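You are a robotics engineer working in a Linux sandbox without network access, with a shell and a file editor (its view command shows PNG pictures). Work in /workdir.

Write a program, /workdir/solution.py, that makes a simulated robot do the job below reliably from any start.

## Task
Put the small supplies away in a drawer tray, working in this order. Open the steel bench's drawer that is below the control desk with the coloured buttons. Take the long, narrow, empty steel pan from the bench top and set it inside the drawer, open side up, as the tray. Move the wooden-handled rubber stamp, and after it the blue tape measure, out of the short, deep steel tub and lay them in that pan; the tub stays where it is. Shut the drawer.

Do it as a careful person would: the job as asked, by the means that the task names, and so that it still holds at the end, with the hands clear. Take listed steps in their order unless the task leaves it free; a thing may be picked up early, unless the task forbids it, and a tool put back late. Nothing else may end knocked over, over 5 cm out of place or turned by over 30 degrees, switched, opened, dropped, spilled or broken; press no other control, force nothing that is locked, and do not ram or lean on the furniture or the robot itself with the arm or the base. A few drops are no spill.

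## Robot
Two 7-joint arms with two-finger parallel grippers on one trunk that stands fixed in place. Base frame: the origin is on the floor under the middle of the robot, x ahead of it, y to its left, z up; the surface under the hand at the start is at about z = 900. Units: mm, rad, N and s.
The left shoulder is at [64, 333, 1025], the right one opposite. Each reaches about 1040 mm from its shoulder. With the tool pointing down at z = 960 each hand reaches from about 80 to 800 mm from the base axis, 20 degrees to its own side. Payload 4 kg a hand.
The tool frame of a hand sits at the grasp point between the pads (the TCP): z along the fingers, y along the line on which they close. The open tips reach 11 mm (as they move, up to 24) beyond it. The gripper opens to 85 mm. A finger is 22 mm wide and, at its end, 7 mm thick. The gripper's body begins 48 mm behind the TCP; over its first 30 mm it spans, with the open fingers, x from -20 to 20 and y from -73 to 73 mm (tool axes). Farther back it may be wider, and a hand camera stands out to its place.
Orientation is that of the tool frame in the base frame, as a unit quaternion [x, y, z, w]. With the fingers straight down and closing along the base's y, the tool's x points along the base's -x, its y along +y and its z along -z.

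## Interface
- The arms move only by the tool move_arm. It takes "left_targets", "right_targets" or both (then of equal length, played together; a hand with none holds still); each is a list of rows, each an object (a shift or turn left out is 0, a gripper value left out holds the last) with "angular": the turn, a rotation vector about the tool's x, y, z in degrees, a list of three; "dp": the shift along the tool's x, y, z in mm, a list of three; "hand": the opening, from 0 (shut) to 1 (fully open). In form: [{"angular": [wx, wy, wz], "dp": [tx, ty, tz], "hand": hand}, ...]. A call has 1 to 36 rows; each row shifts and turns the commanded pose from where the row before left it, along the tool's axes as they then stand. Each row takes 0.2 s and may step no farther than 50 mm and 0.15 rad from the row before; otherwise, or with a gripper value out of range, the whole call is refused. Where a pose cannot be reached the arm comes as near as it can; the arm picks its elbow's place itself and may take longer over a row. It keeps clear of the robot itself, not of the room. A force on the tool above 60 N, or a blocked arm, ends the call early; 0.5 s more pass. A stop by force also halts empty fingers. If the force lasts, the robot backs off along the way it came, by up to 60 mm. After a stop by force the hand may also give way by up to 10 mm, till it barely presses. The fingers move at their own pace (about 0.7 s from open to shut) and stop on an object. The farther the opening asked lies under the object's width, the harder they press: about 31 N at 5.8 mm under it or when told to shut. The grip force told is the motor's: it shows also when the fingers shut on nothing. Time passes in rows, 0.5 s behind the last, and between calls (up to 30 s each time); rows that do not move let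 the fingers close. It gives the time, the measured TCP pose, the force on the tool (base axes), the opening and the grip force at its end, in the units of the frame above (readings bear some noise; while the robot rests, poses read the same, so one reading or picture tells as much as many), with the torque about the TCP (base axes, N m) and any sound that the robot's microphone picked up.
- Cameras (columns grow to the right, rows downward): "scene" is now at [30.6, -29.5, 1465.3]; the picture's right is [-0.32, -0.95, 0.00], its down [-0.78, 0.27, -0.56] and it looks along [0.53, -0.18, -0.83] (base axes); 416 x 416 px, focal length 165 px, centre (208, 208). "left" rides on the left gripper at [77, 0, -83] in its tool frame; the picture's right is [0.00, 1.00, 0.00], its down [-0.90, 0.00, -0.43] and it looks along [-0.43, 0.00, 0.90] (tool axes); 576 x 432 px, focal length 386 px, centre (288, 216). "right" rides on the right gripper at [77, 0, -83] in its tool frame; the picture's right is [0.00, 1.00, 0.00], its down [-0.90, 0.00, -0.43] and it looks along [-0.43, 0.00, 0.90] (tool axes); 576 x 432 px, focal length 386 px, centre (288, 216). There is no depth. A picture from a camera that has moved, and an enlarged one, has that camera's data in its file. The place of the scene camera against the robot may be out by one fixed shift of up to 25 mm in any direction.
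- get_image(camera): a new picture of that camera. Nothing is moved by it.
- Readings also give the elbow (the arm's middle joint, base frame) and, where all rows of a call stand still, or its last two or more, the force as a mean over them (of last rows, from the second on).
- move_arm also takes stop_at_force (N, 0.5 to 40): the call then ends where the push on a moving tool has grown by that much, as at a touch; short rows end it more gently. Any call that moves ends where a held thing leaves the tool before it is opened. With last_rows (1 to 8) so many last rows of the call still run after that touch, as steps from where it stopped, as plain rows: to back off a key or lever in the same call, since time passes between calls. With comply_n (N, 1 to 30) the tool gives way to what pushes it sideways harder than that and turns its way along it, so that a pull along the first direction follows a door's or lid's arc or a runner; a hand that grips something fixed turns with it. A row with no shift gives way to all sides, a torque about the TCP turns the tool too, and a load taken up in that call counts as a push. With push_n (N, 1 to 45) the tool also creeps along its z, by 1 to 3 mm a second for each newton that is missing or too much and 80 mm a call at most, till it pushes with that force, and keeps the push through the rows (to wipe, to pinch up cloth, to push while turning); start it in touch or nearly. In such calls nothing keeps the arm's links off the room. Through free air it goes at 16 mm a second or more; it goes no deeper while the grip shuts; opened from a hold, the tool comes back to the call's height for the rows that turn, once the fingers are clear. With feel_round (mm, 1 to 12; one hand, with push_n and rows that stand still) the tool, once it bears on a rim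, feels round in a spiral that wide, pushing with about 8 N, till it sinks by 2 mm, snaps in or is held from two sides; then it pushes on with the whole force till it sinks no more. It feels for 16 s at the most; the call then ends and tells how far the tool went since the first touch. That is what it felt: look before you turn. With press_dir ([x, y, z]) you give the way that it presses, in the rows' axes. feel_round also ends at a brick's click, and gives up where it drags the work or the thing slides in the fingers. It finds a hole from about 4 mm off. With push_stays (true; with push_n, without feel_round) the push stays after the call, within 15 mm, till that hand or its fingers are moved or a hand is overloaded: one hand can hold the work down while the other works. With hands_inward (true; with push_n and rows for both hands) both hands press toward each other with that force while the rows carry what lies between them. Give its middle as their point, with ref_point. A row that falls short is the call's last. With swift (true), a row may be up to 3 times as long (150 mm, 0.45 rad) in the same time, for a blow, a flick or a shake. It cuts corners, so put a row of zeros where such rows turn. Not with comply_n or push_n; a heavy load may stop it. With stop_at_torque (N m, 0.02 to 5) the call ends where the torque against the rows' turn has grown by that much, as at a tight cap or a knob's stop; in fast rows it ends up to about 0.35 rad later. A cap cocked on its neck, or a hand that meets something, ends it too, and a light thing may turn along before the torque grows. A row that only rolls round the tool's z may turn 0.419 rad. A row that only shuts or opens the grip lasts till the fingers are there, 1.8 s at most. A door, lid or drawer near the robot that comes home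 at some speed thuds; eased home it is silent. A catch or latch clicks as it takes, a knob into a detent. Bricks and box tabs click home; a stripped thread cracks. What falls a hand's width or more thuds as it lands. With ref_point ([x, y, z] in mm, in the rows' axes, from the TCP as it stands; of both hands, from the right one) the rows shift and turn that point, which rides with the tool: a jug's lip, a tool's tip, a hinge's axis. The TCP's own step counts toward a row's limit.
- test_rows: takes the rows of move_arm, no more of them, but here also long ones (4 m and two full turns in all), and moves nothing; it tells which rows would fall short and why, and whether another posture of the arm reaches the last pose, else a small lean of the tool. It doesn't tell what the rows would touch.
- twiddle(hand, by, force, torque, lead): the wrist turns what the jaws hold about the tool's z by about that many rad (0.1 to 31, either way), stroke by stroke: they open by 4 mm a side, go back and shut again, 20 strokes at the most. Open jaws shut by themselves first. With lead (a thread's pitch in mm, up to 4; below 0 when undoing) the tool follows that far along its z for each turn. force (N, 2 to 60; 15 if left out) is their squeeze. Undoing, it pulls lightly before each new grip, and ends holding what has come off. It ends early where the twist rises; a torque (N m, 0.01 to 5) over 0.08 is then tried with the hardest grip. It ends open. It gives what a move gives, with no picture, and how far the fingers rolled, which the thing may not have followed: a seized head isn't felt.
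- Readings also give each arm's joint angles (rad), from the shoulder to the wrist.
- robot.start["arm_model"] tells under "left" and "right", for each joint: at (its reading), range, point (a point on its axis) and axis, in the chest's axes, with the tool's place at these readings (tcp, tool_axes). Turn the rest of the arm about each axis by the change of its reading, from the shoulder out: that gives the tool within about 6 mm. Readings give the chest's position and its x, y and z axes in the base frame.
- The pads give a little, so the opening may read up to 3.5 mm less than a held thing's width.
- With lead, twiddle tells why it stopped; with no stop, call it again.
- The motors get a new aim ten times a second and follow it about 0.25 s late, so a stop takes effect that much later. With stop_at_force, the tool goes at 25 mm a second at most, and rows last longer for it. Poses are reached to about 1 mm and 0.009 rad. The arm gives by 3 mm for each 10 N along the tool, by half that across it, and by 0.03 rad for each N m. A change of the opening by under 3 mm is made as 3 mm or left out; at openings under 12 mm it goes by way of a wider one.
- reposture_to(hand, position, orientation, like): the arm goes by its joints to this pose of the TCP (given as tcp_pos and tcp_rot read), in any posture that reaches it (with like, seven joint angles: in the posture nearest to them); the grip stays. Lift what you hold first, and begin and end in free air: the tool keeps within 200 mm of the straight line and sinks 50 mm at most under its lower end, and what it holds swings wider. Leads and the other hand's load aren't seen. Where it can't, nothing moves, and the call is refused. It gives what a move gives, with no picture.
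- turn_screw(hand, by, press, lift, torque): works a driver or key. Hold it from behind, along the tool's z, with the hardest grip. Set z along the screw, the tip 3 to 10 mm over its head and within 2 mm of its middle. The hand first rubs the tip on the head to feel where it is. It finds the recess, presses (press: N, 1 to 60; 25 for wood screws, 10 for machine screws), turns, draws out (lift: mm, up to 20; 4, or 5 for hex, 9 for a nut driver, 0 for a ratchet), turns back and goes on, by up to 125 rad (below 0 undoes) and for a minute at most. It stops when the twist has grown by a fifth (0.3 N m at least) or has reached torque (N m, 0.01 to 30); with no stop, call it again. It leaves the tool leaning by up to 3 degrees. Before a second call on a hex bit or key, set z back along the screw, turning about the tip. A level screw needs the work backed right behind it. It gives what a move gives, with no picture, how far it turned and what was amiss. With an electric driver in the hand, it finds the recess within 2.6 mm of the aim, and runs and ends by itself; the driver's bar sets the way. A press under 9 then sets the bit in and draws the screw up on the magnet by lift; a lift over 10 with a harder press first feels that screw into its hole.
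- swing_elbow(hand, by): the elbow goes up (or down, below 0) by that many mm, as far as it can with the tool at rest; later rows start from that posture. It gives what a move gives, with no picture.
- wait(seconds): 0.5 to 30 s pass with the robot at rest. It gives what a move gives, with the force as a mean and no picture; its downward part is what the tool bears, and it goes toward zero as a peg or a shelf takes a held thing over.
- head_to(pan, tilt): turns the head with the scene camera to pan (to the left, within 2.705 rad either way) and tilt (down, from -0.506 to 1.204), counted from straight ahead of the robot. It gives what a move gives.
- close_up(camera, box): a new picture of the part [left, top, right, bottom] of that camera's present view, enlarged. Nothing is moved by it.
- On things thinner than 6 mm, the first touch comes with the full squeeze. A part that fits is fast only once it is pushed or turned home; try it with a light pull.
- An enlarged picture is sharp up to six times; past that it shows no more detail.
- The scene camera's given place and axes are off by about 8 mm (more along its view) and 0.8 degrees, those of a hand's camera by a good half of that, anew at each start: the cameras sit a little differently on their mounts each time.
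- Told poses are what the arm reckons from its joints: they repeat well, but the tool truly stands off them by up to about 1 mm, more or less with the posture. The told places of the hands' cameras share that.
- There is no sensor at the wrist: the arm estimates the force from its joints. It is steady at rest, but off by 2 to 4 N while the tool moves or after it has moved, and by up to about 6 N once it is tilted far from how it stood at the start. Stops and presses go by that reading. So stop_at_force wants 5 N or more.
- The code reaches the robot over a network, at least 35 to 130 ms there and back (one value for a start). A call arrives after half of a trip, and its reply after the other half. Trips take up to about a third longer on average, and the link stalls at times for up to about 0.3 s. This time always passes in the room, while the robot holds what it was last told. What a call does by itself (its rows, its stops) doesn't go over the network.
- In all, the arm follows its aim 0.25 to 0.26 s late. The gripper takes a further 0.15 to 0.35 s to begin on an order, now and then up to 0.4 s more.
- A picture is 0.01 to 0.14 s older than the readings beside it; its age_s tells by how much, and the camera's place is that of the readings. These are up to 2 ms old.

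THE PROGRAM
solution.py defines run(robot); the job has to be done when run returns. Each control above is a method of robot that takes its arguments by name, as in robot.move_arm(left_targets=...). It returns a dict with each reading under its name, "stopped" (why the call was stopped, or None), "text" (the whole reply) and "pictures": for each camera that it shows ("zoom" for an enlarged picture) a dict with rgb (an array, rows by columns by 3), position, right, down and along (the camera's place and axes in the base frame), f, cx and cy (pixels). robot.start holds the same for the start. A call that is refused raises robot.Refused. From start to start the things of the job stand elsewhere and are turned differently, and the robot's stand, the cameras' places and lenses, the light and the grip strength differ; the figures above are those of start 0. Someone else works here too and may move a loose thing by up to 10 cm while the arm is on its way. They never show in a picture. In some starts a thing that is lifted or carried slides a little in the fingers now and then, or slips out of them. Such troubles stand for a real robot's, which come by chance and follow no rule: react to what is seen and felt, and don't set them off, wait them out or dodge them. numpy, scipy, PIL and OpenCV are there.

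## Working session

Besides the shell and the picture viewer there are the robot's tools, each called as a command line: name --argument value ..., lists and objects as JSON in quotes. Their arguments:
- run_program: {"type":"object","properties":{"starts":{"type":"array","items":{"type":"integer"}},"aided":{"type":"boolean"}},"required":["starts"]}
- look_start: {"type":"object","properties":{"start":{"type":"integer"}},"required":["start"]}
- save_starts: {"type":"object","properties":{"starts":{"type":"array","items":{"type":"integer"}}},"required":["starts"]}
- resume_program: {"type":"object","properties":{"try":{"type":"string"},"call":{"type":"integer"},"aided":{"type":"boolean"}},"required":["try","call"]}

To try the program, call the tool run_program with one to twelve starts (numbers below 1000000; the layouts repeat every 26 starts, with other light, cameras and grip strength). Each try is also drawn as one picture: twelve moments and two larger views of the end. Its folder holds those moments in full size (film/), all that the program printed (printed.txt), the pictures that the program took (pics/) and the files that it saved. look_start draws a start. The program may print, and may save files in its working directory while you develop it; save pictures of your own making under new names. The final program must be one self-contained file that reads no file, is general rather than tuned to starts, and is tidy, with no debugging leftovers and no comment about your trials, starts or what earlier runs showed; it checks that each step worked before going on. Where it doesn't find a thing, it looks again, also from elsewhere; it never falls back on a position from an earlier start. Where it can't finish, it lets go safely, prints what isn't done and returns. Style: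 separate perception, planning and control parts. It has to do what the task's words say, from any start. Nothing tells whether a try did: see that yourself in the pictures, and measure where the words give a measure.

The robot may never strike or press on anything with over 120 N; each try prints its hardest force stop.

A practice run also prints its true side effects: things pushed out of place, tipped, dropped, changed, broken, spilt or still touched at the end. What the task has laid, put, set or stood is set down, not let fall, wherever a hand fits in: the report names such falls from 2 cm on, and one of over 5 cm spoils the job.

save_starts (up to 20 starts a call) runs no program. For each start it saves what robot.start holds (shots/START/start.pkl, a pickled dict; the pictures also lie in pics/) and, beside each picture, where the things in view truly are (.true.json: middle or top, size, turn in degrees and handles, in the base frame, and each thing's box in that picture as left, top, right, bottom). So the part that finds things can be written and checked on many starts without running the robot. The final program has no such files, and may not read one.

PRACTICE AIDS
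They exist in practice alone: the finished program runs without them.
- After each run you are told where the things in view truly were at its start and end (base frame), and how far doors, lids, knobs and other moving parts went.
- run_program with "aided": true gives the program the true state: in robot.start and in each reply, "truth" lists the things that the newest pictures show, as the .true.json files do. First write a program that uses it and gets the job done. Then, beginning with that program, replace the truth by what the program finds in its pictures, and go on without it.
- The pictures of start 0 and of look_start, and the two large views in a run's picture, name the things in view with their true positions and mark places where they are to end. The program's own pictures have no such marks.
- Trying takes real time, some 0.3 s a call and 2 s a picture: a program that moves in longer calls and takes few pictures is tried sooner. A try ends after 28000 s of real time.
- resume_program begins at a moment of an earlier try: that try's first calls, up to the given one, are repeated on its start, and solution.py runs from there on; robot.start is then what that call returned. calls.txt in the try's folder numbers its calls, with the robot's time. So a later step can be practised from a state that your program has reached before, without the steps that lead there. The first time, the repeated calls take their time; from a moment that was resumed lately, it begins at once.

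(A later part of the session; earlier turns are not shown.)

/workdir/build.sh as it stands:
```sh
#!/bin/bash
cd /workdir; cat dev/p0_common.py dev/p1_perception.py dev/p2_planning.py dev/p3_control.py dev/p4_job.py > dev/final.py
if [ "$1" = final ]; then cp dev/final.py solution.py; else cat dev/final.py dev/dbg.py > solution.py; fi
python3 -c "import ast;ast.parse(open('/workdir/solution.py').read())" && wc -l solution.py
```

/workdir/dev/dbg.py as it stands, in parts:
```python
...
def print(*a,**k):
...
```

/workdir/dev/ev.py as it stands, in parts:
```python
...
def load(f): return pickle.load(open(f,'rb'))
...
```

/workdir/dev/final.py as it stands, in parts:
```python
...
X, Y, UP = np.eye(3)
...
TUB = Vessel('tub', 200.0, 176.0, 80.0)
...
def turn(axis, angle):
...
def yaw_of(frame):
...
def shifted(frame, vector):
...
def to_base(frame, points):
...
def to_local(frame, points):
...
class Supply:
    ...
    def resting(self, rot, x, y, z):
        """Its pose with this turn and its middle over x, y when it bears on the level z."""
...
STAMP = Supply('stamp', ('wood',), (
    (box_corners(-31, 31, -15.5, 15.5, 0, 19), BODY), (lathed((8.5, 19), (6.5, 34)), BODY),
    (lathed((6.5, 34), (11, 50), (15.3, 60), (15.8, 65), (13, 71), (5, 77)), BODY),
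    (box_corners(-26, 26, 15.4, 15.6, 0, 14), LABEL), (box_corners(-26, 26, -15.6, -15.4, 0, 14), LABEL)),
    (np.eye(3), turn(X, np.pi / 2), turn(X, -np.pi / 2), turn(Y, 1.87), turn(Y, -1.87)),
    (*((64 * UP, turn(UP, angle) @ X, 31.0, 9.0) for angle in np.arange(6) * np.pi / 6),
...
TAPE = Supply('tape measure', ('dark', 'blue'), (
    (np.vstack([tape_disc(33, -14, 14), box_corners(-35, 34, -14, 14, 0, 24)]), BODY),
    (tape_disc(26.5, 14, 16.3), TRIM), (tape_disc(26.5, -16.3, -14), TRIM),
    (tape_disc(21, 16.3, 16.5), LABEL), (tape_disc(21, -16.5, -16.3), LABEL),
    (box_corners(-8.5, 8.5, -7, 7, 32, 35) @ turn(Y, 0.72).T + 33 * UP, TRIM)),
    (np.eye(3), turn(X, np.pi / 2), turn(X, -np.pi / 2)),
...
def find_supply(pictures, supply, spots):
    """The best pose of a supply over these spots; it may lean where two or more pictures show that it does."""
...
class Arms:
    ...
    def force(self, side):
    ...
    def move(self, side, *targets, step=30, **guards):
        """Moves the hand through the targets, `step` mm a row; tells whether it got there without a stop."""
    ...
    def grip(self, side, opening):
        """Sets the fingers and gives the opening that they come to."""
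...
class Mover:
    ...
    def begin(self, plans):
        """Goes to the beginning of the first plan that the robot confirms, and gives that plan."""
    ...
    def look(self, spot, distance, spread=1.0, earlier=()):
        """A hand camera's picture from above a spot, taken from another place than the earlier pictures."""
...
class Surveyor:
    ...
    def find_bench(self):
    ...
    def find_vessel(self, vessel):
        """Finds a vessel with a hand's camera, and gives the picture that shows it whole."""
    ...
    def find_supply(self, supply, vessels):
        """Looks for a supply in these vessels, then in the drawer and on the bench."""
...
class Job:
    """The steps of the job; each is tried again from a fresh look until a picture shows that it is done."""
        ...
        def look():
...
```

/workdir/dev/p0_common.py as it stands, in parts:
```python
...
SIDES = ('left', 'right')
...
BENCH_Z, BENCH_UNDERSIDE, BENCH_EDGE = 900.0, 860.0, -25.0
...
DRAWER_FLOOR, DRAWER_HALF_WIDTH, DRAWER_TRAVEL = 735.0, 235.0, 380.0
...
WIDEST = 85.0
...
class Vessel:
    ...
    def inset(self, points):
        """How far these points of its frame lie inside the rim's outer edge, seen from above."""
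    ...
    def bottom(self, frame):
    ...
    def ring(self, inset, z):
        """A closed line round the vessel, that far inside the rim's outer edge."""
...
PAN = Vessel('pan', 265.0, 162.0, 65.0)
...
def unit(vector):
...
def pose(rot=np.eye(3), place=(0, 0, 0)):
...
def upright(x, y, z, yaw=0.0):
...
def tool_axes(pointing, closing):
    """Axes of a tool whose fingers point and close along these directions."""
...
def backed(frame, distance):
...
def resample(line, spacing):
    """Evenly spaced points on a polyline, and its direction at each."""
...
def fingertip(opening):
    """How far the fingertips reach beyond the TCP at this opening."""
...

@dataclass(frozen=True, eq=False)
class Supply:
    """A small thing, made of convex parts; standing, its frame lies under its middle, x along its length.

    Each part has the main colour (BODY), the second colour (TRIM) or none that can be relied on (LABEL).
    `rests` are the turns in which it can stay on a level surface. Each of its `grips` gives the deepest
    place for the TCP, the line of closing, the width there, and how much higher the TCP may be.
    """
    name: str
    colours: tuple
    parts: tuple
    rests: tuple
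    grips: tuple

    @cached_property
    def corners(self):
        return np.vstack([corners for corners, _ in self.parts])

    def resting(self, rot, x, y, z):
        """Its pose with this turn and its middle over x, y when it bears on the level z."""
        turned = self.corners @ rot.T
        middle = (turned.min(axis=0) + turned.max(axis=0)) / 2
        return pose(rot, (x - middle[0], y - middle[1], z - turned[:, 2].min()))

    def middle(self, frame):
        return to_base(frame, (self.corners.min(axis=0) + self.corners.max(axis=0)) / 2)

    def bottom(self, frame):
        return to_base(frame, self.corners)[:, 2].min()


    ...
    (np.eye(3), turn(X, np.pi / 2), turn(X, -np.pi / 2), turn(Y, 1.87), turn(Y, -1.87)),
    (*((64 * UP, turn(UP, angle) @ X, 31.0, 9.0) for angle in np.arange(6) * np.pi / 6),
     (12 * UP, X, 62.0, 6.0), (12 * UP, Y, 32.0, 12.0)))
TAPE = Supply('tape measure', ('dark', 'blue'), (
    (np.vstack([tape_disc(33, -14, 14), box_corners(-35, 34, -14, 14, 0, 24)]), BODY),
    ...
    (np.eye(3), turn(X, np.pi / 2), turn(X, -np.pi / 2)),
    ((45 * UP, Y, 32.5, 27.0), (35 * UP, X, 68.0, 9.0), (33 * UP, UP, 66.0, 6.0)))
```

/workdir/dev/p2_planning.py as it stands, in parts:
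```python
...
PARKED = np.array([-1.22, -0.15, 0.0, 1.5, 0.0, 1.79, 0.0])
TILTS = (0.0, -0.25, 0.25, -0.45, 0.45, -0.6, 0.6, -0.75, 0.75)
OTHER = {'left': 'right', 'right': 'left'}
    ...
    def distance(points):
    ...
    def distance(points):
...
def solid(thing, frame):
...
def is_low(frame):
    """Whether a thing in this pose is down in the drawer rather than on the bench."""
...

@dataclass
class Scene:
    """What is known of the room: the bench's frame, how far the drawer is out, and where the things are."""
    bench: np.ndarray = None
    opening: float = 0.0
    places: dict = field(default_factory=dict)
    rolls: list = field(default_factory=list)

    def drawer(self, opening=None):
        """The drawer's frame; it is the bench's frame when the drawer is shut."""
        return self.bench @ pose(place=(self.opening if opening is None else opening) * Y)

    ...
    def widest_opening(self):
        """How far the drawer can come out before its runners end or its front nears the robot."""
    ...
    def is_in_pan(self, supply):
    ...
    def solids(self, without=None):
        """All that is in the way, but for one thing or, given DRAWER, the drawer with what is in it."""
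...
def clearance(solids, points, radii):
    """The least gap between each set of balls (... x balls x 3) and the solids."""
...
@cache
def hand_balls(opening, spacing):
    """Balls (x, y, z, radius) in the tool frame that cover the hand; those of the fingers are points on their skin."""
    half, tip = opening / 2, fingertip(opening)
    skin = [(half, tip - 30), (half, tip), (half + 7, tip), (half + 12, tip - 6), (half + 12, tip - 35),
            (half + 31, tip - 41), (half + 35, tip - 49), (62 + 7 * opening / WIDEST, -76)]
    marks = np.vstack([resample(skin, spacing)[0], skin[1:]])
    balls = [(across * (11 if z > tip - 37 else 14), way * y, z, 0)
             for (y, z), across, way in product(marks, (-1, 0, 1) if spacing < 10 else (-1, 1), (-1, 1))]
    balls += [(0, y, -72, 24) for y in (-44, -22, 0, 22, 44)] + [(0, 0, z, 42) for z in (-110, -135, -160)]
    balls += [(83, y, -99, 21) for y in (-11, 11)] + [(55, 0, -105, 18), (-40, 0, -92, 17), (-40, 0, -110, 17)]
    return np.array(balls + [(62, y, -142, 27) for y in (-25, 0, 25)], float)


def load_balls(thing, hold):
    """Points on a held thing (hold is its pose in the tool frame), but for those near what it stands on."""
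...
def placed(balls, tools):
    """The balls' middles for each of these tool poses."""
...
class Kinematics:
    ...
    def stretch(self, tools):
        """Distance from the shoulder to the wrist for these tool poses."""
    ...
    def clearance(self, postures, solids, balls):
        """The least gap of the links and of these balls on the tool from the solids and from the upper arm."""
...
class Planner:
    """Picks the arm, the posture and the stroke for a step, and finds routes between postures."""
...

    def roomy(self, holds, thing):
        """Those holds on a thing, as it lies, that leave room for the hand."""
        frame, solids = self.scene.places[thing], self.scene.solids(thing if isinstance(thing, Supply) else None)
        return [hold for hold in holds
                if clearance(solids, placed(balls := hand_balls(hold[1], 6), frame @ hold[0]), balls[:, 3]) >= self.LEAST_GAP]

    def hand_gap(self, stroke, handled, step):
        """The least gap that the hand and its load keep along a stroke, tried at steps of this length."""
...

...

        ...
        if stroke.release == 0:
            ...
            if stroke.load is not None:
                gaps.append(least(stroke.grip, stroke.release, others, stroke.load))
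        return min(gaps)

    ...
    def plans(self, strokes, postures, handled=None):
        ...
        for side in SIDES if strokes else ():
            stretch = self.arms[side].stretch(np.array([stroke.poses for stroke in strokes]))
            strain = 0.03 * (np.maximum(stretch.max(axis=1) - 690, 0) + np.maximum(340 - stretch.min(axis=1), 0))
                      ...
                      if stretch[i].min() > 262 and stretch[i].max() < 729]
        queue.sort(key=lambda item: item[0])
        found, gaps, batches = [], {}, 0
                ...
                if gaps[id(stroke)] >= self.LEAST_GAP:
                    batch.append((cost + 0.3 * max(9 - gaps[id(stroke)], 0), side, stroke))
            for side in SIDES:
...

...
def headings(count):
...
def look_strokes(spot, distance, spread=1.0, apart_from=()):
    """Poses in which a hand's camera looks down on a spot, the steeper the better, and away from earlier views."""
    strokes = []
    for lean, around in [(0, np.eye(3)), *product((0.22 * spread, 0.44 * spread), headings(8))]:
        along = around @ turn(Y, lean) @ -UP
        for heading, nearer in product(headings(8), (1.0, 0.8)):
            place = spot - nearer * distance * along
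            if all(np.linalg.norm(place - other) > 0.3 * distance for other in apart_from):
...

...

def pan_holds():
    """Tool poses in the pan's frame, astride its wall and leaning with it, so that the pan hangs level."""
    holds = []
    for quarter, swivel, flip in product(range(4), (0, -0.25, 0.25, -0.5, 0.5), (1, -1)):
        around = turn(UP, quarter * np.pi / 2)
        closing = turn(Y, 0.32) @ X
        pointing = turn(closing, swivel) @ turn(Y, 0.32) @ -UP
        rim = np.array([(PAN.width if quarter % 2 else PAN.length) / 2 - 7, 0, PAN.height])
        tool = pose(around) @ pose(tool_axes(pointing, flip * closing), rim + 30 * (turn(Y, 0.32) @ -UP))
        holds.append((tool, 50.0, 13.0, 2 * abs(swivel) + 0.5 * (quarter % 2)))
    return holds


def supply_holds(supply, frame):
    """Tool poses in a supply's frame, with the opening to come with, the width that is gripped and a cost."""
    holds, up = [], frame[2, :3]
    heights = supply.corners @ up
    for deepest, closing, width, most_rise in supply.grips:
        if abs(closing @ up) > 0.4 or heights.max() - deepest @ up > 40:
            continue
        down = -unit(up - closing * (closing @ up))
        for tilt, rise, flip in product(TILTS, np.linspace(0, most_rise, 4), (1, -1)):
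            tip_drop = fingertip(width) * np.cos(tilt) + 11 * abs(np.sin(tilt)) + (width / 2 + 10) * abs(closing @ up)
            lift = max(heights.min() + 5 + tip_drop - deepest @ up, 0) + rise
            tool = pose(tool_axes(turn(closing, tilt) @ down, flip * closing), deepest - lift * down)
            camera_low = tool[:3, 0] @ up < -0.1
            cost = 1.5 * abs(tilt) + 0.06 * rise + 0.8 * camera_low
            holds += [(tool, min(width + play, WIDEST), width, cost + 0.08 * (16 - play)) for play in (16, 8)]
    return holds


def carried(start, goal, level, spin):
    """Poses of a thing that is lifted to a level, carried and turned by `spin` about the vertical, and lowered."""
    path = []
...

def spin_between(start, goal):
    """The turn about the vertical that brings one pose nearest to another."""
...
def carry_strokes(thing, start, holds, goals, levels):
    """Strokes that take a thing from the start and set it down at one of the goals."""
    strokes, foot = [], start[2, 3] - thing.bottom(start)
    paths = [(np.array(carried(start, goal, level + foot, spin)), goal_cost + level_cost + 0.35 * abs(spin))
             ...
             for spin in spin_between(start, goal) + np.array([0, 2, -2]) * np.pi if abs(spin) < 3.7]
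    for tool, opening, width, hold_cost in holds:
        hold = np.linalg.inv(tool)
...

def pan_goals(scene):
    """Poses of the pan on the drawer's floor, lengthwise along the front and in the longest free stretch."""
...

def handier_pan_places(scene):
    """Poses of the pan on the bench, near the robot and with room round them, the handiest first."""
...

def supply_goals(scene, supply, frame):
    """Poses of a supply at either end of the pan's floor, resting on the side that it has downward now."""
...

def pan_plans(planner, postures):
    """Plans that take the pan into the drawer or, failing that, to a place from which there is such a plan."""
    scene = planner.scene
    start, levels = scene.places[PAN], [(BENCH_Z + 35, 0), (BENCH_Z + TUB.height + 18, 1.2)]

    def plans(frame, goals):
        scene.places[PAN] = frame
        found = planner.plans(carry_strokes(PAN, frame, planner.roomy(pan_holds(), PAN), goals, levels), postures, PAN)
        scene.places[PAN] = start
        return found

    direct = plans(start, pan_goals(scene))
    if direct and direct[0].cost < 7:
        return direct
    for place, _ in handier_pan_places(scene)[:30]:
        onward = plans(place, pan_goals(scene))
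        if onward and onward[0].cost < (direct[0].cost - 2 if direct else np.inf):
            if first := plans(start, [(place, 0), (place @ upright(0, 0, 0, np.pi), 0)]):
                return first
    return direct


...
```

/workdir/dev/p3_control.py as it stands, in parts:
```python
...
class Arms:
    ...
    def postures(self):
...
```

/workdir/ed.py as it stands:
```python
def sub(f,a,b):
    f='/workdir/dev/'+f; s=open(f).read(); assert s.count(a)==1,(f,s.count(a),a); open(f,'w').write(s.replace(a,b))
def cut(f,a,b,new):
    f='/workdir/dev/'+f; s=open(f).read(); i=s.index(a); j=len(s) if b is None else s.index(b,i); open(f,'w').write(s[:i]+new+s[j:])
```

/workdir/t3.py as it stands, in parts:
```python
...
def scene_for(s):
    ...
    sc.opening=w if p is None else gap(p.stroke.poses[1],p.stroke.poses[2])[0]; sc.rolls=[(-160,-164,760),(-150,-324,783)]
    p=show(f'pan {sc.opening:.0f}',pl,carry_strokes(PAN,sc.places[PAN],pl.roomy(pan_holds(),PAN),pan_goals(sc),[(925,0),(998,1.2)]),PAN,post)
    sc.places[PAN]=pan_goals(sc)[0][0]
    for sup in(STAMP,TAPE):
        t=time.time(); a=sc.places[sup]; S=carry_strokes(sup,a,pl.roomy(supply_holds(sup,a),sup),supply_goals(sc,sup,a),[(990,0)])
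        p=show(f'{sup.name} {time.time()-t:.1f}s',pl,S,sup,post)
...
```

```bash
cd /workdir && cat > t9.py <<'E'
exec(open('t3.py').read().split("if __name__")[0])
s=4; st=load(f'/workdir/shots/{s}/start.pkl')
sc=scene_for(s); pl=Planner(st,sc); sc.opening=330
print({k.name:to_local(sc.bench,v[:3,3]).round() for k,v in sc.places.items()})
xy=to_base(sc.places[TUB],(4,-38,0))[:2]
sc.places[STAMP]=f=STAMP.resting(turn(UP,yaw_of(sc.bench)+np.radians(8)),*xy,904)
S=sc.solids(STAMP)
for h in supply_holds(STAMP,f):
    T=f@h[0]
    if pl.arms['right'].stretch(shifted(T,86*UP))<729 and h[0][2,3]>72 and T[2,0]>0 and h[1]<40:
        b=hand_balls(h[1],6); P=placed(b,T); d=np.array([x(P)-b[:,3] for x in S]); i,j=np.unravel_index(d.argmin(),d.shape)
        print(np.round(T[:3,2]@sc.bench[:3,:3],2),np.round(T[:3,1]@sc.bench[:3,:3],2),round(d.min(),1),i,b[j].round(),to_local(sc.bench,P[j]).round())
E
python3 t9.py
```

```text
{'pan': array([-151., -200.,  900.]), 'tub': array([ 200., -154.,  900.]), 'stamp': array([ 200., -189.,  904.]), 'tape measure': array([ 199., -119.,  904.])}
[ 0.35 -0.44 -0.83] [-0.79 -0.62  0.  ] 0.4 6 [11. 26. 21.  0.] [ 196. -225.  966.]
[ 0.42 -0.54 -0.73] [-0.79 -0.62  0.  ] -0.2 6 [11. 26. 21.  0.] [ 197. -226.  969.]
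[ 0.52 -0.21 -0.83] [-0.37 -0.93 -0.  ] -0.7 6 [11. 31. 14.  0.] [ 208. -227.  972.]
[ 0.63 -0.26 -0.73] [-0.37 -0.93 -0.  ] -0.5 6 [11. 31. 14.  0.] [ 209. -227.  974.]
[ 0.68  0.09 -0.73] [ 0.14 -0.99  0.  ] -0.1 6 [-11.  34. -14.   0.] [ 191. -228.  980.]
```

```bash
cd /workdir && cat > e2.py <<'E'
from ed import *
sub('p0_common.py','''    `rests` are the turns in which it can stay on a level surface. Each of its `grips` gives the deepest
    place for the TCP, the line of closing, the width there, and how much higher the TCP may be.
''','''    `rests` are the turns in which it can stay on a level surface.
''')
sub('p0_common.py','''@dataclass(frozen=True, eq=False)
class Supply:''','''@dataclass(frozen=True, eq=False)
class Pinch:
    """A way to grip: the best spot, the line of closing, the width there, and how far (x, y, z) the spot may be off."""
    spot: np.ndarray
    closing: np.ndarray
    width: float
    slack: tuple = (0, 0, 0)
    cost: float = 0.0


@dataclass(frozen=True, eq=False)
class Supply:''')
sub('p0_common.py','''    grips: tuple
''','''    pinches: tuple
''')
cut('p0_common.py','''    (*((64 * UP,''','''TAPE = Supply''','''    (*(Pinch(64 * UP, turn(UP, heading) @ turn(Y, lean) @ X, 31.0, cost=1.5 * abs(lean))
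       for heading, lean in product(np.arange(6) * np.pi / 6, (0, -0.25, 0.25, -0.45, 0.45))),
     Pinch(10 * UP, X, 62.0, (0, 10, 5)), Pinch(10 * UP, Y, 32.0, (20, 0, 5))))
''')
cut('p0_common.py','''    ((45 * UP, Y, 32.5''',None,'''    (Pinch(35 * UP, Y, 32.5, (18, 0, 25)),
     *(Pinch(33 * UP, turn(Y, angle + off) @ X, width + 20 * abs(off), (10, 18, 10), 4 * abs(off))
       for (angle, width), off in product(((0, 69.0), (np.pi / 2, 66.0)), (0, -0.25, 0.25)))))
''')
sub('p2_planning.py','''@dataclass
class Stroke:''','''@dataclass
class Hold:
    """A tool pose in a thing's frame, with the opening to come with and the width that is gripped."""
    tool: np.ndarray
    opening: float
    width: float
    cost: float


@dataclass
class Stroke:''')
cut('p2_planning.py','''    def roomy(self''','''    def hand_gap''','''    def strain(self, side, tools):
        """What it costs an arm to be stretched or folded as far as these runs of tool poses need."""
        stretch = self.arms[side].stretch(tools)
        least, most = stretch.min(axis=-1), stretch.max(axis=-1)
        cost = 0.03 * (np.maximum(most - 690, 0) + np.maximum(340 - least, 0))
        return np.where((least > 262) & (most < 729), cost, np.inf)

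    def best_holds(self, holds, thing, lift):
        """The best of these holds on a thing as it lies: the hand has room, and an arm can lift it that far."""
        tools = self.scene.places[thing] @ np.array([hold.tool for hold in holds])
        runs = np.stack([tools, pose(place=lift * UP) @ tools], axis=1)
        costs = [hold.cost for hold in holds] + np.min([self.strain(side, runs) for side in SIDES], axis=0)
        costs[np.argsort(costs)[2500:]] = np.inf
        solids = self.scene.solids(thing if isinstance(thing, Supply) else None)
        openings = np.array([hold.opening for hold in holds])
        for opening, back in product(set(openings), (0, 15, 35)):
            chosen, balls = np.isfinite(costs) & (openings == opening), hand_balls(opening, 6)
            if chosen.any():
                gaps = clearance(solids, placed(balls - [0, 0, back, 0], tools[chosen]), balls[:, 3])
                costs[chosen] += np.where(gaps < self.LEAST_GAP, np.inf, (back == 0) * tightness(gaps))
        return [holds[i] for i in np.argsort(costs)[:100] if np.isfinite(costs[i])]

''')
sub('p2_planning.py','''@cache
def hand_balls''','''def tightness(gaps):
    """What it costs to pass something this closely."""
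    return 0.3 * np.maximum(9 - gaps, 0)


@cache
def hand_balls''')
cut('p2_planning.py','''            stretch = self.arms[side].stretch(np.array([stroke.poses''','''        queue.sort''','''            strains = self.strain(side, np.array([stroke.poses for stroke in strokes]))
            change = 0.12 * np.abs(postures[OTHER[side]] - PARKED).sum()
            queue += [(stroke.cost + strain + change, side, stroke)
                      for stroke, strain in zip(strokes, strains) if np.isfinite(strain)]
''')
sub('p2_planning.py','''cost + 0.3 * max(9 - gaps[id(stroke)], 0), side''','''cost + tightness(gaps[id(stroke)]), side''')
sub('p2_planning.py','''gaps.append(least(stroke.grip, stroke.release, others, stroke.load))''','''gaps.append(least(stroke.grip + 1, stroke.release, others, stroke.load))''')
cut('p2_planning.py','''def pan_holds():''','''def carried(''','''def pan_holds():
    """Holds astride the pan's wall and leaning with it, so that the pan hangs level."""
    holds, slope = [], turn(Y, 0.32)
    for quarter, swivel, flip in product(range(4), (*TILTS, -0.95, 0.95), (1, -1)):
        depth = 30 if abs(swivel) < 0.5 else 30 - 36 * (abs(swivel) - 0.45)
        rim = np.array([(PAN.width if quarter % 2 else PAN.length) / 2 - 7, 0, PAN.height])
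        tool = pose(tool_axes(slope @ turn(X, swivel) @ -UP, flip * slope @ X), rim + depth * slope @ -UP)
        cost = 2 * abs(swivel) + 0.2 * (30 - depth) + 0.5 * (quarter % 2)
        holds += [Hold(upright(0, 0, 0, quarter * np.pi / 2) @ tool, opening, 13.0, cost + (50 - opening) / 10)
                  for opening in (50.0, 34.0)]
    return holds


def supply_holds(supply, frame):
    """Holds on a supply from above; those deep in the fingers, central and upright cost least."""
    holds, up = [], frame[2, :3]
    for pinch in supply.pinches:
        if abs(pinch.closing @ up) > 0.5 or ((supply.corners - pinch.spot) @ up).max() > 40:
            continue
        above = unit(up - pinch.closing * (pinch.closing @ up))
        aside = np.cross(above, pinch.closing)
        offsets = np.array([0 * above, above / 2, above, 0.7 * (above + aside), 0.7 * (above - aside)]) * pinch.slack
        for tilt, flip in product(TILTS, (1, -1)):
            axes = tool_axes(turn(pinch.closing, tilt) @ -above, flip * pinch.closing)
            for offset, back, play in product(np.unique(offsets.round(), axis=0), (0, 0.35, 0.7), (16, 8)):
                place = pinch.spot + offset - back * fingertip(pinch.width) * axes[:, 2]
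                cost = (pinch.cost + 1.5 * abs(tilt) + 0.8 * (axes[:, 0] @ up < -0.1) + 0.04 * abs(offset @ above)
                        + 0.08 * abs(offset @ aside) + 2.5 * back ** 2 + 0.08 * (16 - play))
                holds.append(Hold(pose(axes, place), min(pinch.width + play, WIDEST), pinch.width, cost))
    return holds


''')
cut('p2_planning.py','''    for tool, opening, width, hold_cost in holds:''','''def pan_goals''','''    for hold in holds:
        in_hand = np.linalg.inv(hold.tool)
        load = load_balls(thing, in_hand)
        load = load[to_base(start @ hold.tool, load[:, :3])[:, 2] > thing.bottom(start) + 10]
        for path, cost in paths:
            poses = list(path @ hold.tool)
            away = [backed(poses[-1], 45), shifted(backed(poses[-1], 45), 50 * UP)]
            lead = [shifted(backed(poses[0], 55), 40 * UP), backed(poses[0], 55)]
            strokes.append(Stroke(lead + poses + away, hold.cost + cost, hold.opening, hold.width, len(lead),
                                  len(lead) + len(poses) - 1, in_hand, load))
    return strokes


''')
cut('p2_planning.py','''def handier_pan_places''','''def supply_goals''','''def awkwardness(scene, frame):
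    """How badly the pan stands on the bench for being taken to the drawer."""
    return 1.5 * abs(frame[:3, 0] @ scene.bench[:3, 1]) + abs(np.linalg.norm(frame[:2, 3]) - 640) / 80


def handier_pan_places(scene):
    """Poses of the pan on the bench, with room round them, in which it stands better than now."""
    start, rim, solids, places = scene.places[PAN], resample(PAN.ring(0, PAN.height), 20)[0], scene.solids(PAN), []
    yaws = yaw_of(start) - yaw_of(scene.bench), *np.arange(12) * np.pi / 6
    for x, y, yaw in product(range(-330, 1, 55), (-120, -165, -210), yaws):
        frame = scene.bench @ upright(x, y, BENCH_Z, yaw)
        on_bench = to_local(scene.bench, to_base(frame, rim))[:, 1].max() < BENCH_EDGE
        better = awkwardness(scene, frame) < awkwardness(scene, start) - 0.3 or is_low(start)
        if on_bench and better and clearance(solids, to_base(frame, rim), 0) > 35:
            places.append((frame, 2 * awkwardness(scene, frame)))
    return sorted(places, key=lambda place: place[1])[:60]


''')
cut('p2_planning.py','''def pan_plans''',None,'''def pan_plans(planner, postures):
    """Plans that take the pan into the drawer or, where that is hard, to a handier place on the bench."""
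    scene = planner.scene
    holds, levels = planner.best_holds(pan_holds(), PAN, 35), [(BENCH_Z + 35, 0), (BENCH_Z + TUB.height + 18, 1.2)]

    def plans(goals):
        return planner.plans(carry_strokes(PAN, scene.places[PAN], holds, goals, levels), postures, PAN)

    direct = plans(pan_goals(scene))
    return direct if direct and direct[0].cost < 7 else plans(handier_pan_places(scene)) or direct


def supply_plans(planner, postures, supply):
    """Plans that take a supply into the pan."""
    scene = planner.scene
    start = scene.places[supply]
    level = DRAWER_FLOOR + PAN.height + 20 if is_low(start) else BENCH_Z + TUB.height + 10
    holds = planner.best_holds(supply_holds(supply, start), supply, level - supply.bottom(start))
    goals = supply_goals(scene, supply, start)
    return planner.plans(carry_strokes(supply, start, holds, goals, [(level, 0)]), postures, supply)
''')
E
python3 e2.py && ./build.sh && sed -i 's/carry_strokes(PAN,sc.places\[PAN\],pl.roomy(pan_holds(),PAN)/carry_strokes(PAN,sc.places[PAN],pl.best_holds(pan_holds(),PAN,35)/; s/pl.roomy(supply_holds(sup,a),sup)/pl.best_holds(supply_holds(sup,a),sup,86)/' t3.py && (python3 t7.py 1 8 up 4 7 5 20 > v/o1.txt &  python3 t7.py 1 6 mid 4 7 5 20 > v/o2.txt; wait); cat v/o1.txt v/o2.txt
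```

```text
1823 solution.py
4 stamp r2 r3 r2 r2 r2 r3 r2 r2 4s
4 tape  -(-2,41,3) r3 r5 r4 r4 r5 r6 r9 4s
7 stamp r3 r3 r3 r3 r3 r2 r4 r3 3s
7 tape  -(5,39,7) r6 -(-1,37,160) r6 r5 r5 r6 r7 3s
5 stamp r2 r2 r2 r1 r2 r2 r1 r2 4s
5 tape  l6 l6 l4 r6 r4 r2 r3 r2 6s
20 stamp l1 l1 l1 l1 l1 l1 l1 l1 3s
20 tape  l2 l3 l1 l4 l4 l2 l3 l3 5s
4 stamp -(-10,-11,64) -(8,-8,114) -(-6,-8,63) -(11,-7,104) -(14,-6,115) -(9,-8,116) 0s
4 tape  -(-0,-1,44) -(1,2,12) -(4,2,82) r5 -(-8,-3,64) -(-5,-2,50) 1s
7 stamp -(9,-7,111) -(-9,-6,74) -(-7,-7,71) -(-11,-7,61) -(-11,-6,64) -(5,-6,112) 0s
7 tape  -(1,5,159) -(0,3,52) -(-8,-4,124) -(-1,-2,30) -(-8,7,102) -(10,-4,97) 0s
5 stamp -(-10,-6,72) -(-8,-10,61) -(-9,-7,75) -(12,-9,102) -(-11,-9,63) -(12,-8,110) 0s
5 tape  r6 l8 -(-15,0,103) r6 -(-1,5,177) r5 8s
20 stamp -(18,-3,111) -(13,-6,110) -(-15,-5,62) -(-12,-7,61) -(6,-7,111) -(-8,-9,65) 1s
20 tape  l2 l3 l3 l3 l4 l3 5s
```

```bash
cd /workdir && cat dev/final.py > solution.py && cat >> solution.py <<'E'

def run(robot):
    job=Job(robot); job.surveyor.find_bench(); sc,arms=job.scene,job.arms; job.surveyor.find_vessel(TUB); job.surveyor.find_vessel(PAN)
    op=40.0; tip=fingertip(op); n=sc.bench[:3,1]
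    S=[Stroke([sc.bench@pose(tool_axes(-UP,f*Y),(u,BENCH_EDGE+70,z)) for z in (980,870)],0,op) for f in(1,-1) for u in(130,170)]
    p=job.mover.begin(job.planner.plans(S,arms.postures())); side=p.side; rot=p.stroke.poses[0][:3,:3]; u=to_local(sc.bench,p.stroke.poses[0][:3,3])[0]
    for d in (3,6,10,16,24,30,34,38,42,48):
        guess=7 if d<36 else 20
        at=lambda y: pose(rot,to_base(sc.bench,(u,BENCH_EDGE+y,900-d+tip)))
        out=op/2+(20 if d<32 else 42)
        arms.move(side,at(out)); ok=arms.move(side,at(op/2-3),step=1.2,stop_at_force=6)
        l=to_local(sc.bench,arms.tool(side)[:3,3]); print(d,ok,'thick %.1f'%(l[1]-BENCH_EDGE-arms.width(side)/2),'w',arms.width(side),'z %.1f'%(900-l[2]+tip),'F %.1f'%(arms.force(side)@n))
        arms.move(side,at(op/2+44))
E
```

```text
(no output)
```

run_program --starts '[3]' --aided true

```text
start 3: the program ran to its end; ended at 112 s after 58 calls; force stops 0; side effects: none; picture: runs/014_start3/film.png
truly, at the start (base frame, mm): stationery drawer middle [662.0, -280.0, 771.0], slid to 0.0 (shut 0.0, open 380.0); small steel pan middle [458.0, -386.0, 932.0], turned -139.0 degrees; rubber stamp middle [803.0, -138.0, 943.0], turned -135.0 degrees; small pan top [458.0, -386.0, 904.0], turned -139.0 degrees; tape measure middle [753.0, -88.0, 937.0], turned -135.0 degrees; front flap of the packing case middle [504.0, -652.0, 1141.0], turned to 100.0 degrees (shut 0.0, open 125.0); scrap tub middle [778.0, -113.0, 940.0], turned -135.0 degrees
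truly, at the end (base frame, mm): stationery drawer middle [662.0, -280.0, 771.0], slid to 0.0 (shut 0.0, open 380.0); small steel pan middle [458.0, -386.0, 932.0], turned -139.0 degrees; rubber stamp middle [803.0, -138.0, 943.0], turned -135.0 degrees; small pan top [458.0, -386.0, 904.0], turned -139.0 degrees; tape measure middle [753.0, -88.0, 937.0], turned -135.0 degrees; scrap tub middle [778.0, -113.0, 940.0], turned -135.0 degrees
truly, parts that move: stationery drawer slides from 0 (shut) to 380 (open) mm: 0 at the start, 0 to 0 on the way, 0 at the end; front flap of the packing case turns from 0 (shut) to 125 (open) degrees: 100 at the start, 100 to 100 on the way, 100 at the end; left flap of the packing case turns from 0 (shut) to 125 (open) degrees: 100 at the start, 100 to 100 on the way, 100 at the end; emergency stop slides from 0 (shut) to 9 (open) mm: 0 at the start, 0 to 0 on the way, 0 at the end
3 False thick 2.7 w 40.8 z 3.2 F 2.8
6 False thick 2.7 w 40.8 z 4.9 F 3.0
10 False thick 10.8 w 40.4 z 10.2 F 3.8
16 False thick 14.2 w 40.0 z 16.1 F 2.5
24 False thick 14.5 w 40.0 z 24.2 F 1.9
30 False thick 15.0 w 40.0 z 29.6 F 2.3
34 False thick 15.5 w 40.0 z 34.5 F 2.1
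38 False thick 15.8 w 40.0 z 37.1 F 2.5
42 False thick 24.9 w 40.4 z 42.0 F 1.2
48 False thick 33.2 w 40.0 z 48.7 F 1.8
```

```bash
cd /workdir
cat > t9.py <<'E'
exec(open('t3.py').read().split("if __name__")[0])
# brute force: best clearance among reachable hand poses for a tape in the tub
def brute(s,rest,u,n,yaw,lift=86):
    st=load(f'/workdir/shots/{s}/start.pkl'); sc=scene_for(s); pl=Planner(st,sc); sc.opening=330; sc.places.pop(STAMP)
    xy=to_base(sc.places[TUB],(u,n,0))[:2]
    f=TAPE.resting(turn(UP,yaw_of(sc.bench)+np.radians(yaw))@TAPE.rests[rest],*xy,904); S=[solid(TUB,sc.places[TUB])]; up=f[2,:3]; out=[]
    for name,c,w,sl in [('thick',Y,32.5,(18,25))]+[(f'len{a}',turn(Y,a)@X,69,(18,10) if rest==0 else (4,12)) for a in (-.45,-.25,0,.25,.45)]+[(f'hgt{a}',turn(Y,a+np.pi/2)@X,66,(4,12)) for a in (-.25,0,.25)]:
        if abs(c@up)>0.5: continue
        ab=unit(up-c*(c@up)); sd=np.cross(ab,c); T=[];K=[]
        for t,flip in product(np.arange(-.9,.91,.075),(1,-1)):
            ax=tool_axes(turn(c,t)@-ab,flip*c)
            for a,b in product((-1,-.5,0,.5,1),(0,.5,1)):
                T.append(f@pose(ax,33*UP+a*sl[0]*sd+b*sl[1]*ab-(fingertip(w)-4)*ax[:,2])); K.append((round(t,2),a,b))
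        T=np.array(T); B=hand_balls(w+7,6)
        for side in SIDES:
            ok=np.nonzero(np.maximum(pl.arms[side].stretch(T),pl.arms[side].stretch(pose(place=lift*UP)@T))<729)[0]
            if len(ok):
                g=clearance(S,placed(B,T[ok]),B[:,3]); i=g.argmax()
                if g[i]>0.9: out.append(f'{name} {side[0]} {g[i]:.1f} {tuple(map(float,K[ok[i]]))}')
    print(s,rest,u,n,yaw,lift,'|',' | '.join(out))
for s in (4,7):
  for lift in (86,0):
    for u,n in ((0,41),(0,47.5),(10,47.5)): brute(s,0,u,n,0,lift)
    for u,n,y in ((0,0,0),(0,-20,0),(0,0,45)): brute(s,1,u,n,y,lift)
E
python3 t9.py
```

```text
4 0 0 41 0 86 | len0 l 7.7 (-0.6, -1.0, 1.0)
4 0 0 47.5 0 86 | len0 l 2.9 (-0.6, -1.0, 1.0)
4 0 10 47.5 0 86 | len-0.25 r 1.8 (-0.45, -1.0, 1.0)
4 1 0 0 0 86 | len0 l 5.5 (-0.68, 1.0, 1.0) | len0.25 l 1.2 (-0.6, 0.5, 1.0) | len0.45 r 2.8 (-0.53, -1.0, 1.0)
4 1 0 -20 0 86 | len0.45 r 1.3 (-0.6, -1.0, 1.0)
4 1 0 0 45 86 | len-0.45 l 3.1 (-0.6, -1.0, 1.0) | len-0.45 r 3.1 (-0.6, -1.0, 1.0) | len-0.25 r 3.4 (-0.53, -1.0, 1.0)
4 0 0 41 0 0 | len-0.25 r 1.2 (-0.08, -0.5, 0.0) | len0 l 10.4 (-0.53, -1.0, 1.0)
4 0 0 47.5 0 0 | len-0.25 r 1.1 (-0.15, -1.0, 0.0) | len0 l 8.7 (-0.45, -1.0, 1.0)
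4 0 10 47.5 0 0 | len-0.25 l 5.7 (-0.38, -1.0, 1.0) | len-0.25 r 11.0 (-0.15, -1.0, 0.0)
4 1 0 0 0 0 | len-0.25 l 1.9 (-0.68, 0.5, 1.0) | len0 l 8.4 (-0.6, 1.0, 1.0) | len0.25 l 2.8 (-0.53, 0.0, 1.0) | len0.25 r 3.7 (-0.53, -1.0, 1.0) | len0.45 r 4.4 (-0.45, -1.0, 1.0)
4 1 0 -20 0 0 | len0.25 l 2.7 (-0.6, -1.0, 1.0) | len0.25 r 3.7 (-0.53, -1.0, 1.0) | len0.45 r 3.5 (-0.45, -0.5, 1.0)
4 1 0 0 45 0 | len-0.45 l 4.3 (-0.53, -1.0, 1.0) | len-0.45 r 5.6 (-0.45, -1.0, 1.0) | len-0.25 l 3.4 (-0.53, -1.0, 1.0) | len-0.25 r 8.3 (-0.38, -1.0, 1.0) | len0 r 1.5 (-0.38, -1.0, 1.0)
7 0 0 41 0 86 | len0 l 1.1 (-0.75, -1.0, 1.0)
7 0 0 47.5 0 86 | 
7 0 10 47.5 0 86 | 
7 1 0 0 0 86 | 
7 1 0 -20 0 86 | 
7 1 0 0 45 86 | 
7 0 0 41 0 0 | len-0.25 r 1.1 (-0.3, -1.0, 0.0) | len0 l 4.0 (-0.68, -1.0, 1.0)
7 0 0 47.5 0 0 | len0 l 2.9 (-0.6, -1.0, 1.0)
7 0 10 47.5 0 0 | len-0.25 r 6.7 (-0.3, -1.0, 0.0)
7 1 0 0 0 0 | len0.25 r 2.2 (-0.6, -0.5, 1.0) | len0.45 r 2.8 (-0.53, -1.0, 1.0)
7 1 0 -20 0 0 | len0.25 r 1.7 (-0.6, 0.0, 1.0) | len0.45 r 2.8 (-0.53, -1.0, 1.0)
7 1 0 0 45 0 | len-0.45 r 4.3 (-0.53, -1.0, 1.0) | len-0.25 r 6.5 (-0.45, -1.0, 1.0)
```

```bash
cd /workdir && cat > e3.py <<'E'
from ed import *
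sub('p2_planning.py','''TILTS = (0.0, -0.25, 0.25, -0.45, 0.45, -0.6, 0.6, -0.75, 0.75)''','''TILTS = np.unique(np.outer((-1, 1), (0, 0.18, 0.33, 0.45, 0.53, 0.6, 0.68, 0.76)))''')
sub('p0_common.py','''(10, 18, 10), 4 * abs(off))''','''(11, 24, 12), 4 * abs(off))''')
cut('p2_planning.py','''    def best_holds(self''','''    def hand_gap''','''    def hold_costs(self, holds, thing, frame, level=None):
        """What each hold costs on a thing in this pose: the hand needs room, and an arm has to lift it to the level."""
        frames = np.array([frame, frame if level is None else lifted(thing, frame, level)])
        runs = frames @ np.array([hold.tool for hold in holds])[:, None]
        costs = [hold.cost for hold in holds] + np.min([self.strain(side, runs) for side in SIDES], axis=0)
        costs[np.argsort(costs)[3000:]] = np.inf
        solids = self.scene.solids(thing if isinstance(thing, Supply) else None)
        solids = [distance for distance in solids if distance(frame[:3, 3] + 100 * UP) < 260]
        openings = np.array([hold.opening for hold in holds])
        for opening, (back, spacing) in product(set(openings), ((0, 100), (0, 6), (15, 6), (35, 6))):
            chosen, balls = np.isfinite(costs) & (openings == opening), hand_balls(opening, spacing)
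            if chosen.any():
                gaps = clearance(solids, placed(balls - [0, 0, back, 0], runs[chosen, 0]), balls[:, 3])
                costs[chosen] += np.where(gaps < self.LEAST_GAP, np.inf, (back == 0) * tightness(gaps) / 2)
        return costs

    def carries(self, thing, holds, goals, levels, postures):
        """Plans that take a thing, by one of the best of these holds, to one of the goals."""
        start = self.scene.places[thing]
        costs = self.hold_costs(holds, thing, start, levels[0][0])
        holds = [holds[i] for i in np.argsort(costs)[:100] if np.isfinite(costs[i])]
        return self.plans(carry_strokes(thing, start, holds, goals, levels), postures, thing)

''')
sub('p2_planning.py','''    def hold_costs(self, holds, thing, frame, level=None):''','''    def hold_costs(self, holds, thing, frame, level):''')
sub('p2_planning.py','''frame if level is None else lifted(thing, frame, level)])''','''lifted(thing, frame, level)])''')
sub('p2_planning.py','''(*TILTS, -0.95, 0.95)''','''(0, -0.25, 0.25, -0.45, 0.45, -0.6, 0.6, -0.75, 0.75, -0.95, 0.95)''')
sub('p2_planning.py','''        offsets = np.array([0 * above, above / 2, above, 0.7 * (above + aside), 0.7 * (above - aside)]) * pinch.slack
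''','''        shares = [(0, 0), (0.5, 0), (1, 0), (0.4, 0.4), (0.4, -0.4), (0.7, 0.7), (0.7, -0.7)]
        offsets = np.unique((shares @ np.array([above, aside]) * pinch.slack).round(), axis=0)
''')
sub('p2_planning.py','''product(np.unique(offsets.round(), axis=0), (0, 0.35''','''product(offsets, (0, 0.35''')
cut('p2_planning.py','''def carried(''','''def spin_between''','''def lifted(thing, frame, level):
    """A thing's pose with its bottom raised to a level; a supply that is far out leans in, which spares reach."""
    rise = max(level - thing.bottom(frame), 2)
    lean = np.clip(np.linalg.norm(frame[:2, 3]) - 650, 0, 220) * rise / 80000 if isinstance(thing, Supply) else 0
    leaning = pose(turn(unit(np.cross(frame[:3, 3], UP)), lean) @ frame[:3, :3], frame[:3, 3])
    return shifted(leaning, (thing.bottom(frame) + rise - thing.bottom(leaning)) * UP)


def carried(thing, start, goal, level, spin):
    """Poses of a thing that is lifted to a level, carried and turned by `spin` about the vertical, and lowered."""
    path = [pose(turn(UP, (share - 1) * spin) @ goal[:3, :3], (1 - share) * start[:3, 3] + share * goal[:3, 3])
            for share in (1 / 3, 2 / 3, 1)]
    return np.array([start, *(lifted(thing, frame, level) for frame in (start, *path)), goal])


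''')
cut('p2_planning.py','''    strokes, foot = [], start''','''    for hold in holds:''','''    strokes = []
    paths = [(carried(thing, start, goal, level, spin), goal_cost + level_cost + 0.35 * abs(spin))
             for (goal, goal_cost), (level, level_cost) in product(goals, levels)
             for spin in spin_between(start, goal) + np.array([0, 2, -2]) * np.pi if abs(spin) < 3.7]
''')
cut('p2_planning.py','''def supply_goals''',None,'''def supply_poses(supply, frame, vessel_frame, spots):
    """Poses of a supply at these spots of a vessel's floor, turned every way, on the side that it has downward now."""
    rest = turn(UP, yaw_of(vessel_frame)) @ max(supply.rests, key=lambda rest: rest[2] @ frame[2, :3])
    return [supply.resting(heading @ rest, *to_base(vessel_frame, (x, y, PAN.floor_thickness)))
            for (x, y), heading in product(spots, headings(8))]


def pan_plans(planner, postures):
    """Plans that take the pan into the drawer or, where that is hard, to a handier place on the bench."""
    holds, levels = pan_holds(), [(BENCH_Z + 35, 0), (BENCH_Z + TUB.height + 18, 1.2)]
    direct = planner.carries(PAN, holds, pan_goals(planner.scene), levels, postures)
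    if direct and direct[0].cost < 7:
        return direct
    return planner.carries(PAN, holds, handier_pan_places(planner.scene), levels, postures) or direct


def supply_plans(planner, postures, supply):
    """Plans that take a supply into the pan or, where it is hard to get at, shift it to the middle of the tub."""
    start, tub = planner.scene.places[supply], planner.scene.places[TUB]
    holds = supply_holds(supply, start)
    level = DRAWER_FLOOR + PAN.height + 20 if is_low(start) else BENCH_Z + TUB.height + 10
    goals = supply_poses(supply, start, planner.scene.places[PAN], ((-52, 0), (52, 0)))
    direct = planner.carries(supply, holds, [(goal, 0.6 * (i % 2)) for i, goal in enumerate(goals)], [(level, 0)], postures)
    if direct and direct[0].cost < 7.5 or TUB.inset(to_local(tub, supply.middle(start))) < 0 or is_low(start):
        return direct
    worst = planner.hold_costs(holds, supply, start, level).min() - 1
    goals = [(goal, cost) for goal in supply_poses(supply, start, tub, ((0, 0), (15, -15)))
             if (cost := planner.hold_costs(holds, supply, goal, level).min()) < worst]
    return planner.carries(supply, holds, goals, [(supply.bottom(start), 0)], postures) or direct
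''')
E
python3 e3.py && ./build.sh && cat > t7.py <<'E'
# Monte Carlo: supply at random poses in the tub; usage t7.py seed n mode(up|wall|lie|mid) which(s|t|st) layouts...
exec(open('t3.py').read().split("if __name__")[0])
rng=np.random.default_rng(int(sys.argv[1])); mode=sys.argv[3]
def sample(sc,sup):
    tub=sc.places[TUB]; own=sc.places.pop(sup); sol=[solid(t,f) for t,f in sc.places.items() if t is not TUB]
    if mode=='nom': return shifted(own,np.append(rng.normal(size=2)*1.2,0))
    while True:
        if mode=='up': rest=sup.rests[0]; xy=own[:2,3]+rng.normal(size=2)*14; yaw=yaw_of(own)+rng.normal()*0.25
        elif mode=='wall': rest=sup.rests[0]; xy=own[:2,3]+rng.normal()*12*tub[:2,0]+rng.uniform(4,14)*tub[:2,1]*(1 if sup is TAPE else -1); yaw=yaw_of(own)+rng.normal()*0.08
        else: rest=sup.rests[rng.integers(1,3)]; xy=tub[:2,3]+rng.uniform(-60,60,2)*(1 if mode=='lie' else 0.3); yaw=rng.uniform(0,6.283)
        f=sup.resting(turn(UP,yaw)@rest,*xy,904); P=to_base(f,sup.corners); L=to_local(tub,P)
        if (TUB.inset(L)>26-11.5*(L[:,2]-4)/76).all() and clearance(sol,P,0)>0: return f
for s in map(int,sys.argv[5:]):
  st=load(f'/workdir/shots/{s}/start.pkl')
  for sup in [x for x in (STAMP,TAPE) if x.name[0] in sys.argv[4]]:
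    out=[]; T=0
    for k in range(int(sys.argv[2])):
        sc=scene_for(s); pl=Planner(st,sc); post={x:PARKED for x in SIDES}
        sc.opening=sc.widest_opening(); sc.rolls=[(-160,-164,760),(-150,-324,783)]; sc.places[PAN]=pan_goals(sc)[0][0]
        if sup is TAPE: sc.places[STAMP]=supply_poses(STAMP,sc.places[STAMP],sc.places[PAN],[(52,0)])[0]
        sc.places[sup]=f=sample(sc,sup); o=''; m=to_local(sc.places[TUB],sup.middle(f))
        for i in range(3):
            t=time.time(); r=supply_plans(pl,post,sup); T=max(T,time.time()-t)
            if not r: o+=f'-({m[0]:.0f},{m[1]:.0f},{np.degrees(yaw_of(f)-yaw_of(sc.bench))%180:.0f})'; break
            q=r[0].stroke; o+=f'{r[0].side[0]}{r[0].cost:.0f}'+(f'w{q.width:.0f}' if mode=='nom' else ''); sc.places[sup]=q.poses[q.release]@q.hold
            if sc.is_in_pan(sup): break
        out.append(o)
    print(s,sup.name[:5],' '.join(out),f'{T:.0f}s',flush=True)
E
( (python3 t7.py 1 4 nom t 4 7 5 20;  python3 t7.py 1 6 wall st 4 7 5 20) > v/o1.txt &  python3 t7.py 1 8 mid t 4 7 5 20 > v/o2.txt; wait); cat v/o1.txt v/o2.txt
```

```text
1835 solution.py
4 tape  l6w69 l5w69 l5w69 l6w69 5s
7 tape  r6w32 r7w32 r7w32 r7w32 2s
5 tape  l3w69 l3w69 l3w69 l4w69 4s
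20 tape  l2w69 l2w69 l2w69 l2w69 4s
4 stamp r4 r3 r2 r3 r3 r3 3s
4 tape  -(25,45,178) l7 l7 -(7,46,1) l6 -(-14,42,178) 4s
7 stamp r2 r4 r3 r2 r3 r3 3s
7 tape  -(4,43,4) -(5,41,173) -(21,42,177) -(1,43,177) -(6,44,3) -(8,43,175) 1s
5 stamp r2 r2 r1 r1 r1 r1 2s
5 tape  r6 r10r4 l5 l5 l6 l5 7s
20 stamp l1 l1 l1 l1 l1 l1 2s
20 tape  l5 l3 l3 l3 l3 l3 8s
4 tape  r7 l7 r6 r7 l7 -(-14,1,45) l8 r7 5s
7 tape  -(11,-2,177) -(12,13,176) -(-17,12,120) -(2,16,82) -(2,16,138) -(5,15,8) -(11,10,24) r7 1s
5 tape  r5 -(-17,-16,7) r4 r5 r5 -(-8,-6,17) l7 r6 5s
20 tape  l5l3 l3 l4 l4 l4 l3 l3 l3 8s
```

```bash
cd /workdir && cat dev/final.py > solution.py && cat >> solution.py <<'E'

def run(robot):
    job=Job(robot); job.surveyor.find_bench(); sc,arms=job.scene,job.arms; job.surveyor.find_supply(TAPE,(TUB,)); f=sc.places[TAPE]
    print('tape',np.round(f[:3,3],1),np.degrees(yaw_of(f)))
    S=[Stroke([f@pose(tool_axes(-UP,k*X),(0,0,z)) for z in (140,45)],0,85) for k in(1,-1)]
    p=job.mover.begin(job.planner.plans(S,arms.postures(),TAPE) or job.planner.plans([Stroke(s.poses[:1],0) for s in S],arms.postures())); side=p.side; rot=p.stroke.poses[0][:3,:3]
    for h in (62,57,52,46,40,32,22,10):
        arms.move(side,pose(rot,to_base(f,(0,0,h+15))),stop_at_force=8); w=arms.grip(side,0); l=to_local(f,arms.tool(side)[:3,3])
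        print('len: tip at %.1f'%(l[2]-fingertip(w)),'w',w,'x %.1f'%l[0],arms.force(side),arms.state[side+'_grasp_force']); arms.grip(side,85)
    arms.move(side,pose(rot,to_base(f,(0,0,140))))
    pic=job.mover.look(TAPE.middle(f),190,1.6,[]); cv2.imwrite('tape.png',pic.rgb[...,::-1])
E
```

```text
(no output)
```

run_program --starts '[6]' --aided true

```text
start 6: the program ran to its end; ended at 102 s after 58 calls; force stops 0; side effects: none; picture: runs/015_start6/film.png
truly, at the start (base frame, mm): stationery drawer middle [740.0, 132.0, 771.0], slid to 0.0 (shut 0.0, open 380.0); small steel pan middle [779.0, 132.0, 932.0], turned -140.0 degrees; rubber stamp middle [598.0, 272.0, 943.0], turned -45.0 degrees; small pan top [779.0, 132.0, 904.0], turned -140.0 degrees; tape measure middle [548.0, 223.0, 937.0], turned -45.0 degrees; scrap tub middle [573.0, 247.0, 940.0], turned -45.0 degrees
truly, at the end (base frame, mm): stationery drawer middle [740.0, 132.0, 771.0], slid to 0.0 (shut 0.0, open 380.0); small steel pan middle [779.0, 132.0, 932.0], turned -140.0 degrees; rubber stamp middle [598.0, 272.0, 943.0], turned -45.0 degrees; small pan top [779.0, 132.0, 904.0], turned -140.0 degrees; tape measure middle [558.0, 225.0, 937.0], turned -44.0 degrees; scrap tub middle [573.0, 248.0, 940.0], turned -45.0 degrees; stop button middle [840.0, 515.0, 972.0], slid to -0.0 (shut 0.0, open 5.0)
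truly, parts that move: stationery drawer slides from 0 (shut) to 380 (open) mm: 0 at the start, 0 to 0 on the way, 0 at the end; start button slides from 0 (shut) to 5 (open) mm: -0 at the start, -0 to -0 on the way, -0 at the end; stop button slides from 0 (shut) to 5 (open) mm: -0 at the start, -0 to -0 on the way, -0 at the end; reset button slides from 0 (shut) to 5 (open) mm: -0 at the start, -0 to -0 on the way, -0 at the end; jog button slides from 0 (shut) to 5 (open) mm: -0 at the start, -0 to -0 on the way, -0 at the end
tape [547.8 222.1 904. ] -45.00000000000002
len: tip at 66.6 w 0.0 x 1.9 [-0.2  0.  21.1] 13.7
len: tip at 66.8 w 0.0 x 2.3 [ 1.  -0.3  8.4] 13.9
len: tip at 66.6 w 0.0 x 4.1 [ 3.1 -1.6 15.9] 18.6
len: tip at 67.0 w 0.0 x 4.7 [ 0.2 -0.3 10.3] 13.8
len: tip at 66.7 w 0.0 x 5.7 [ 0.2  0.3 18.5] 14.5
len: tip at 61.9 w 38.5 x 5.4 [ 0.9 -0.6 19.5] 21.1
len: tip at 46.5 w 63.5 x 4.7 [-1.1 -0.4  4.7] 23.3
len: tip at 33.7 w 69.2 x 4.7 [0.3 0.4 0.6] 23.7
```

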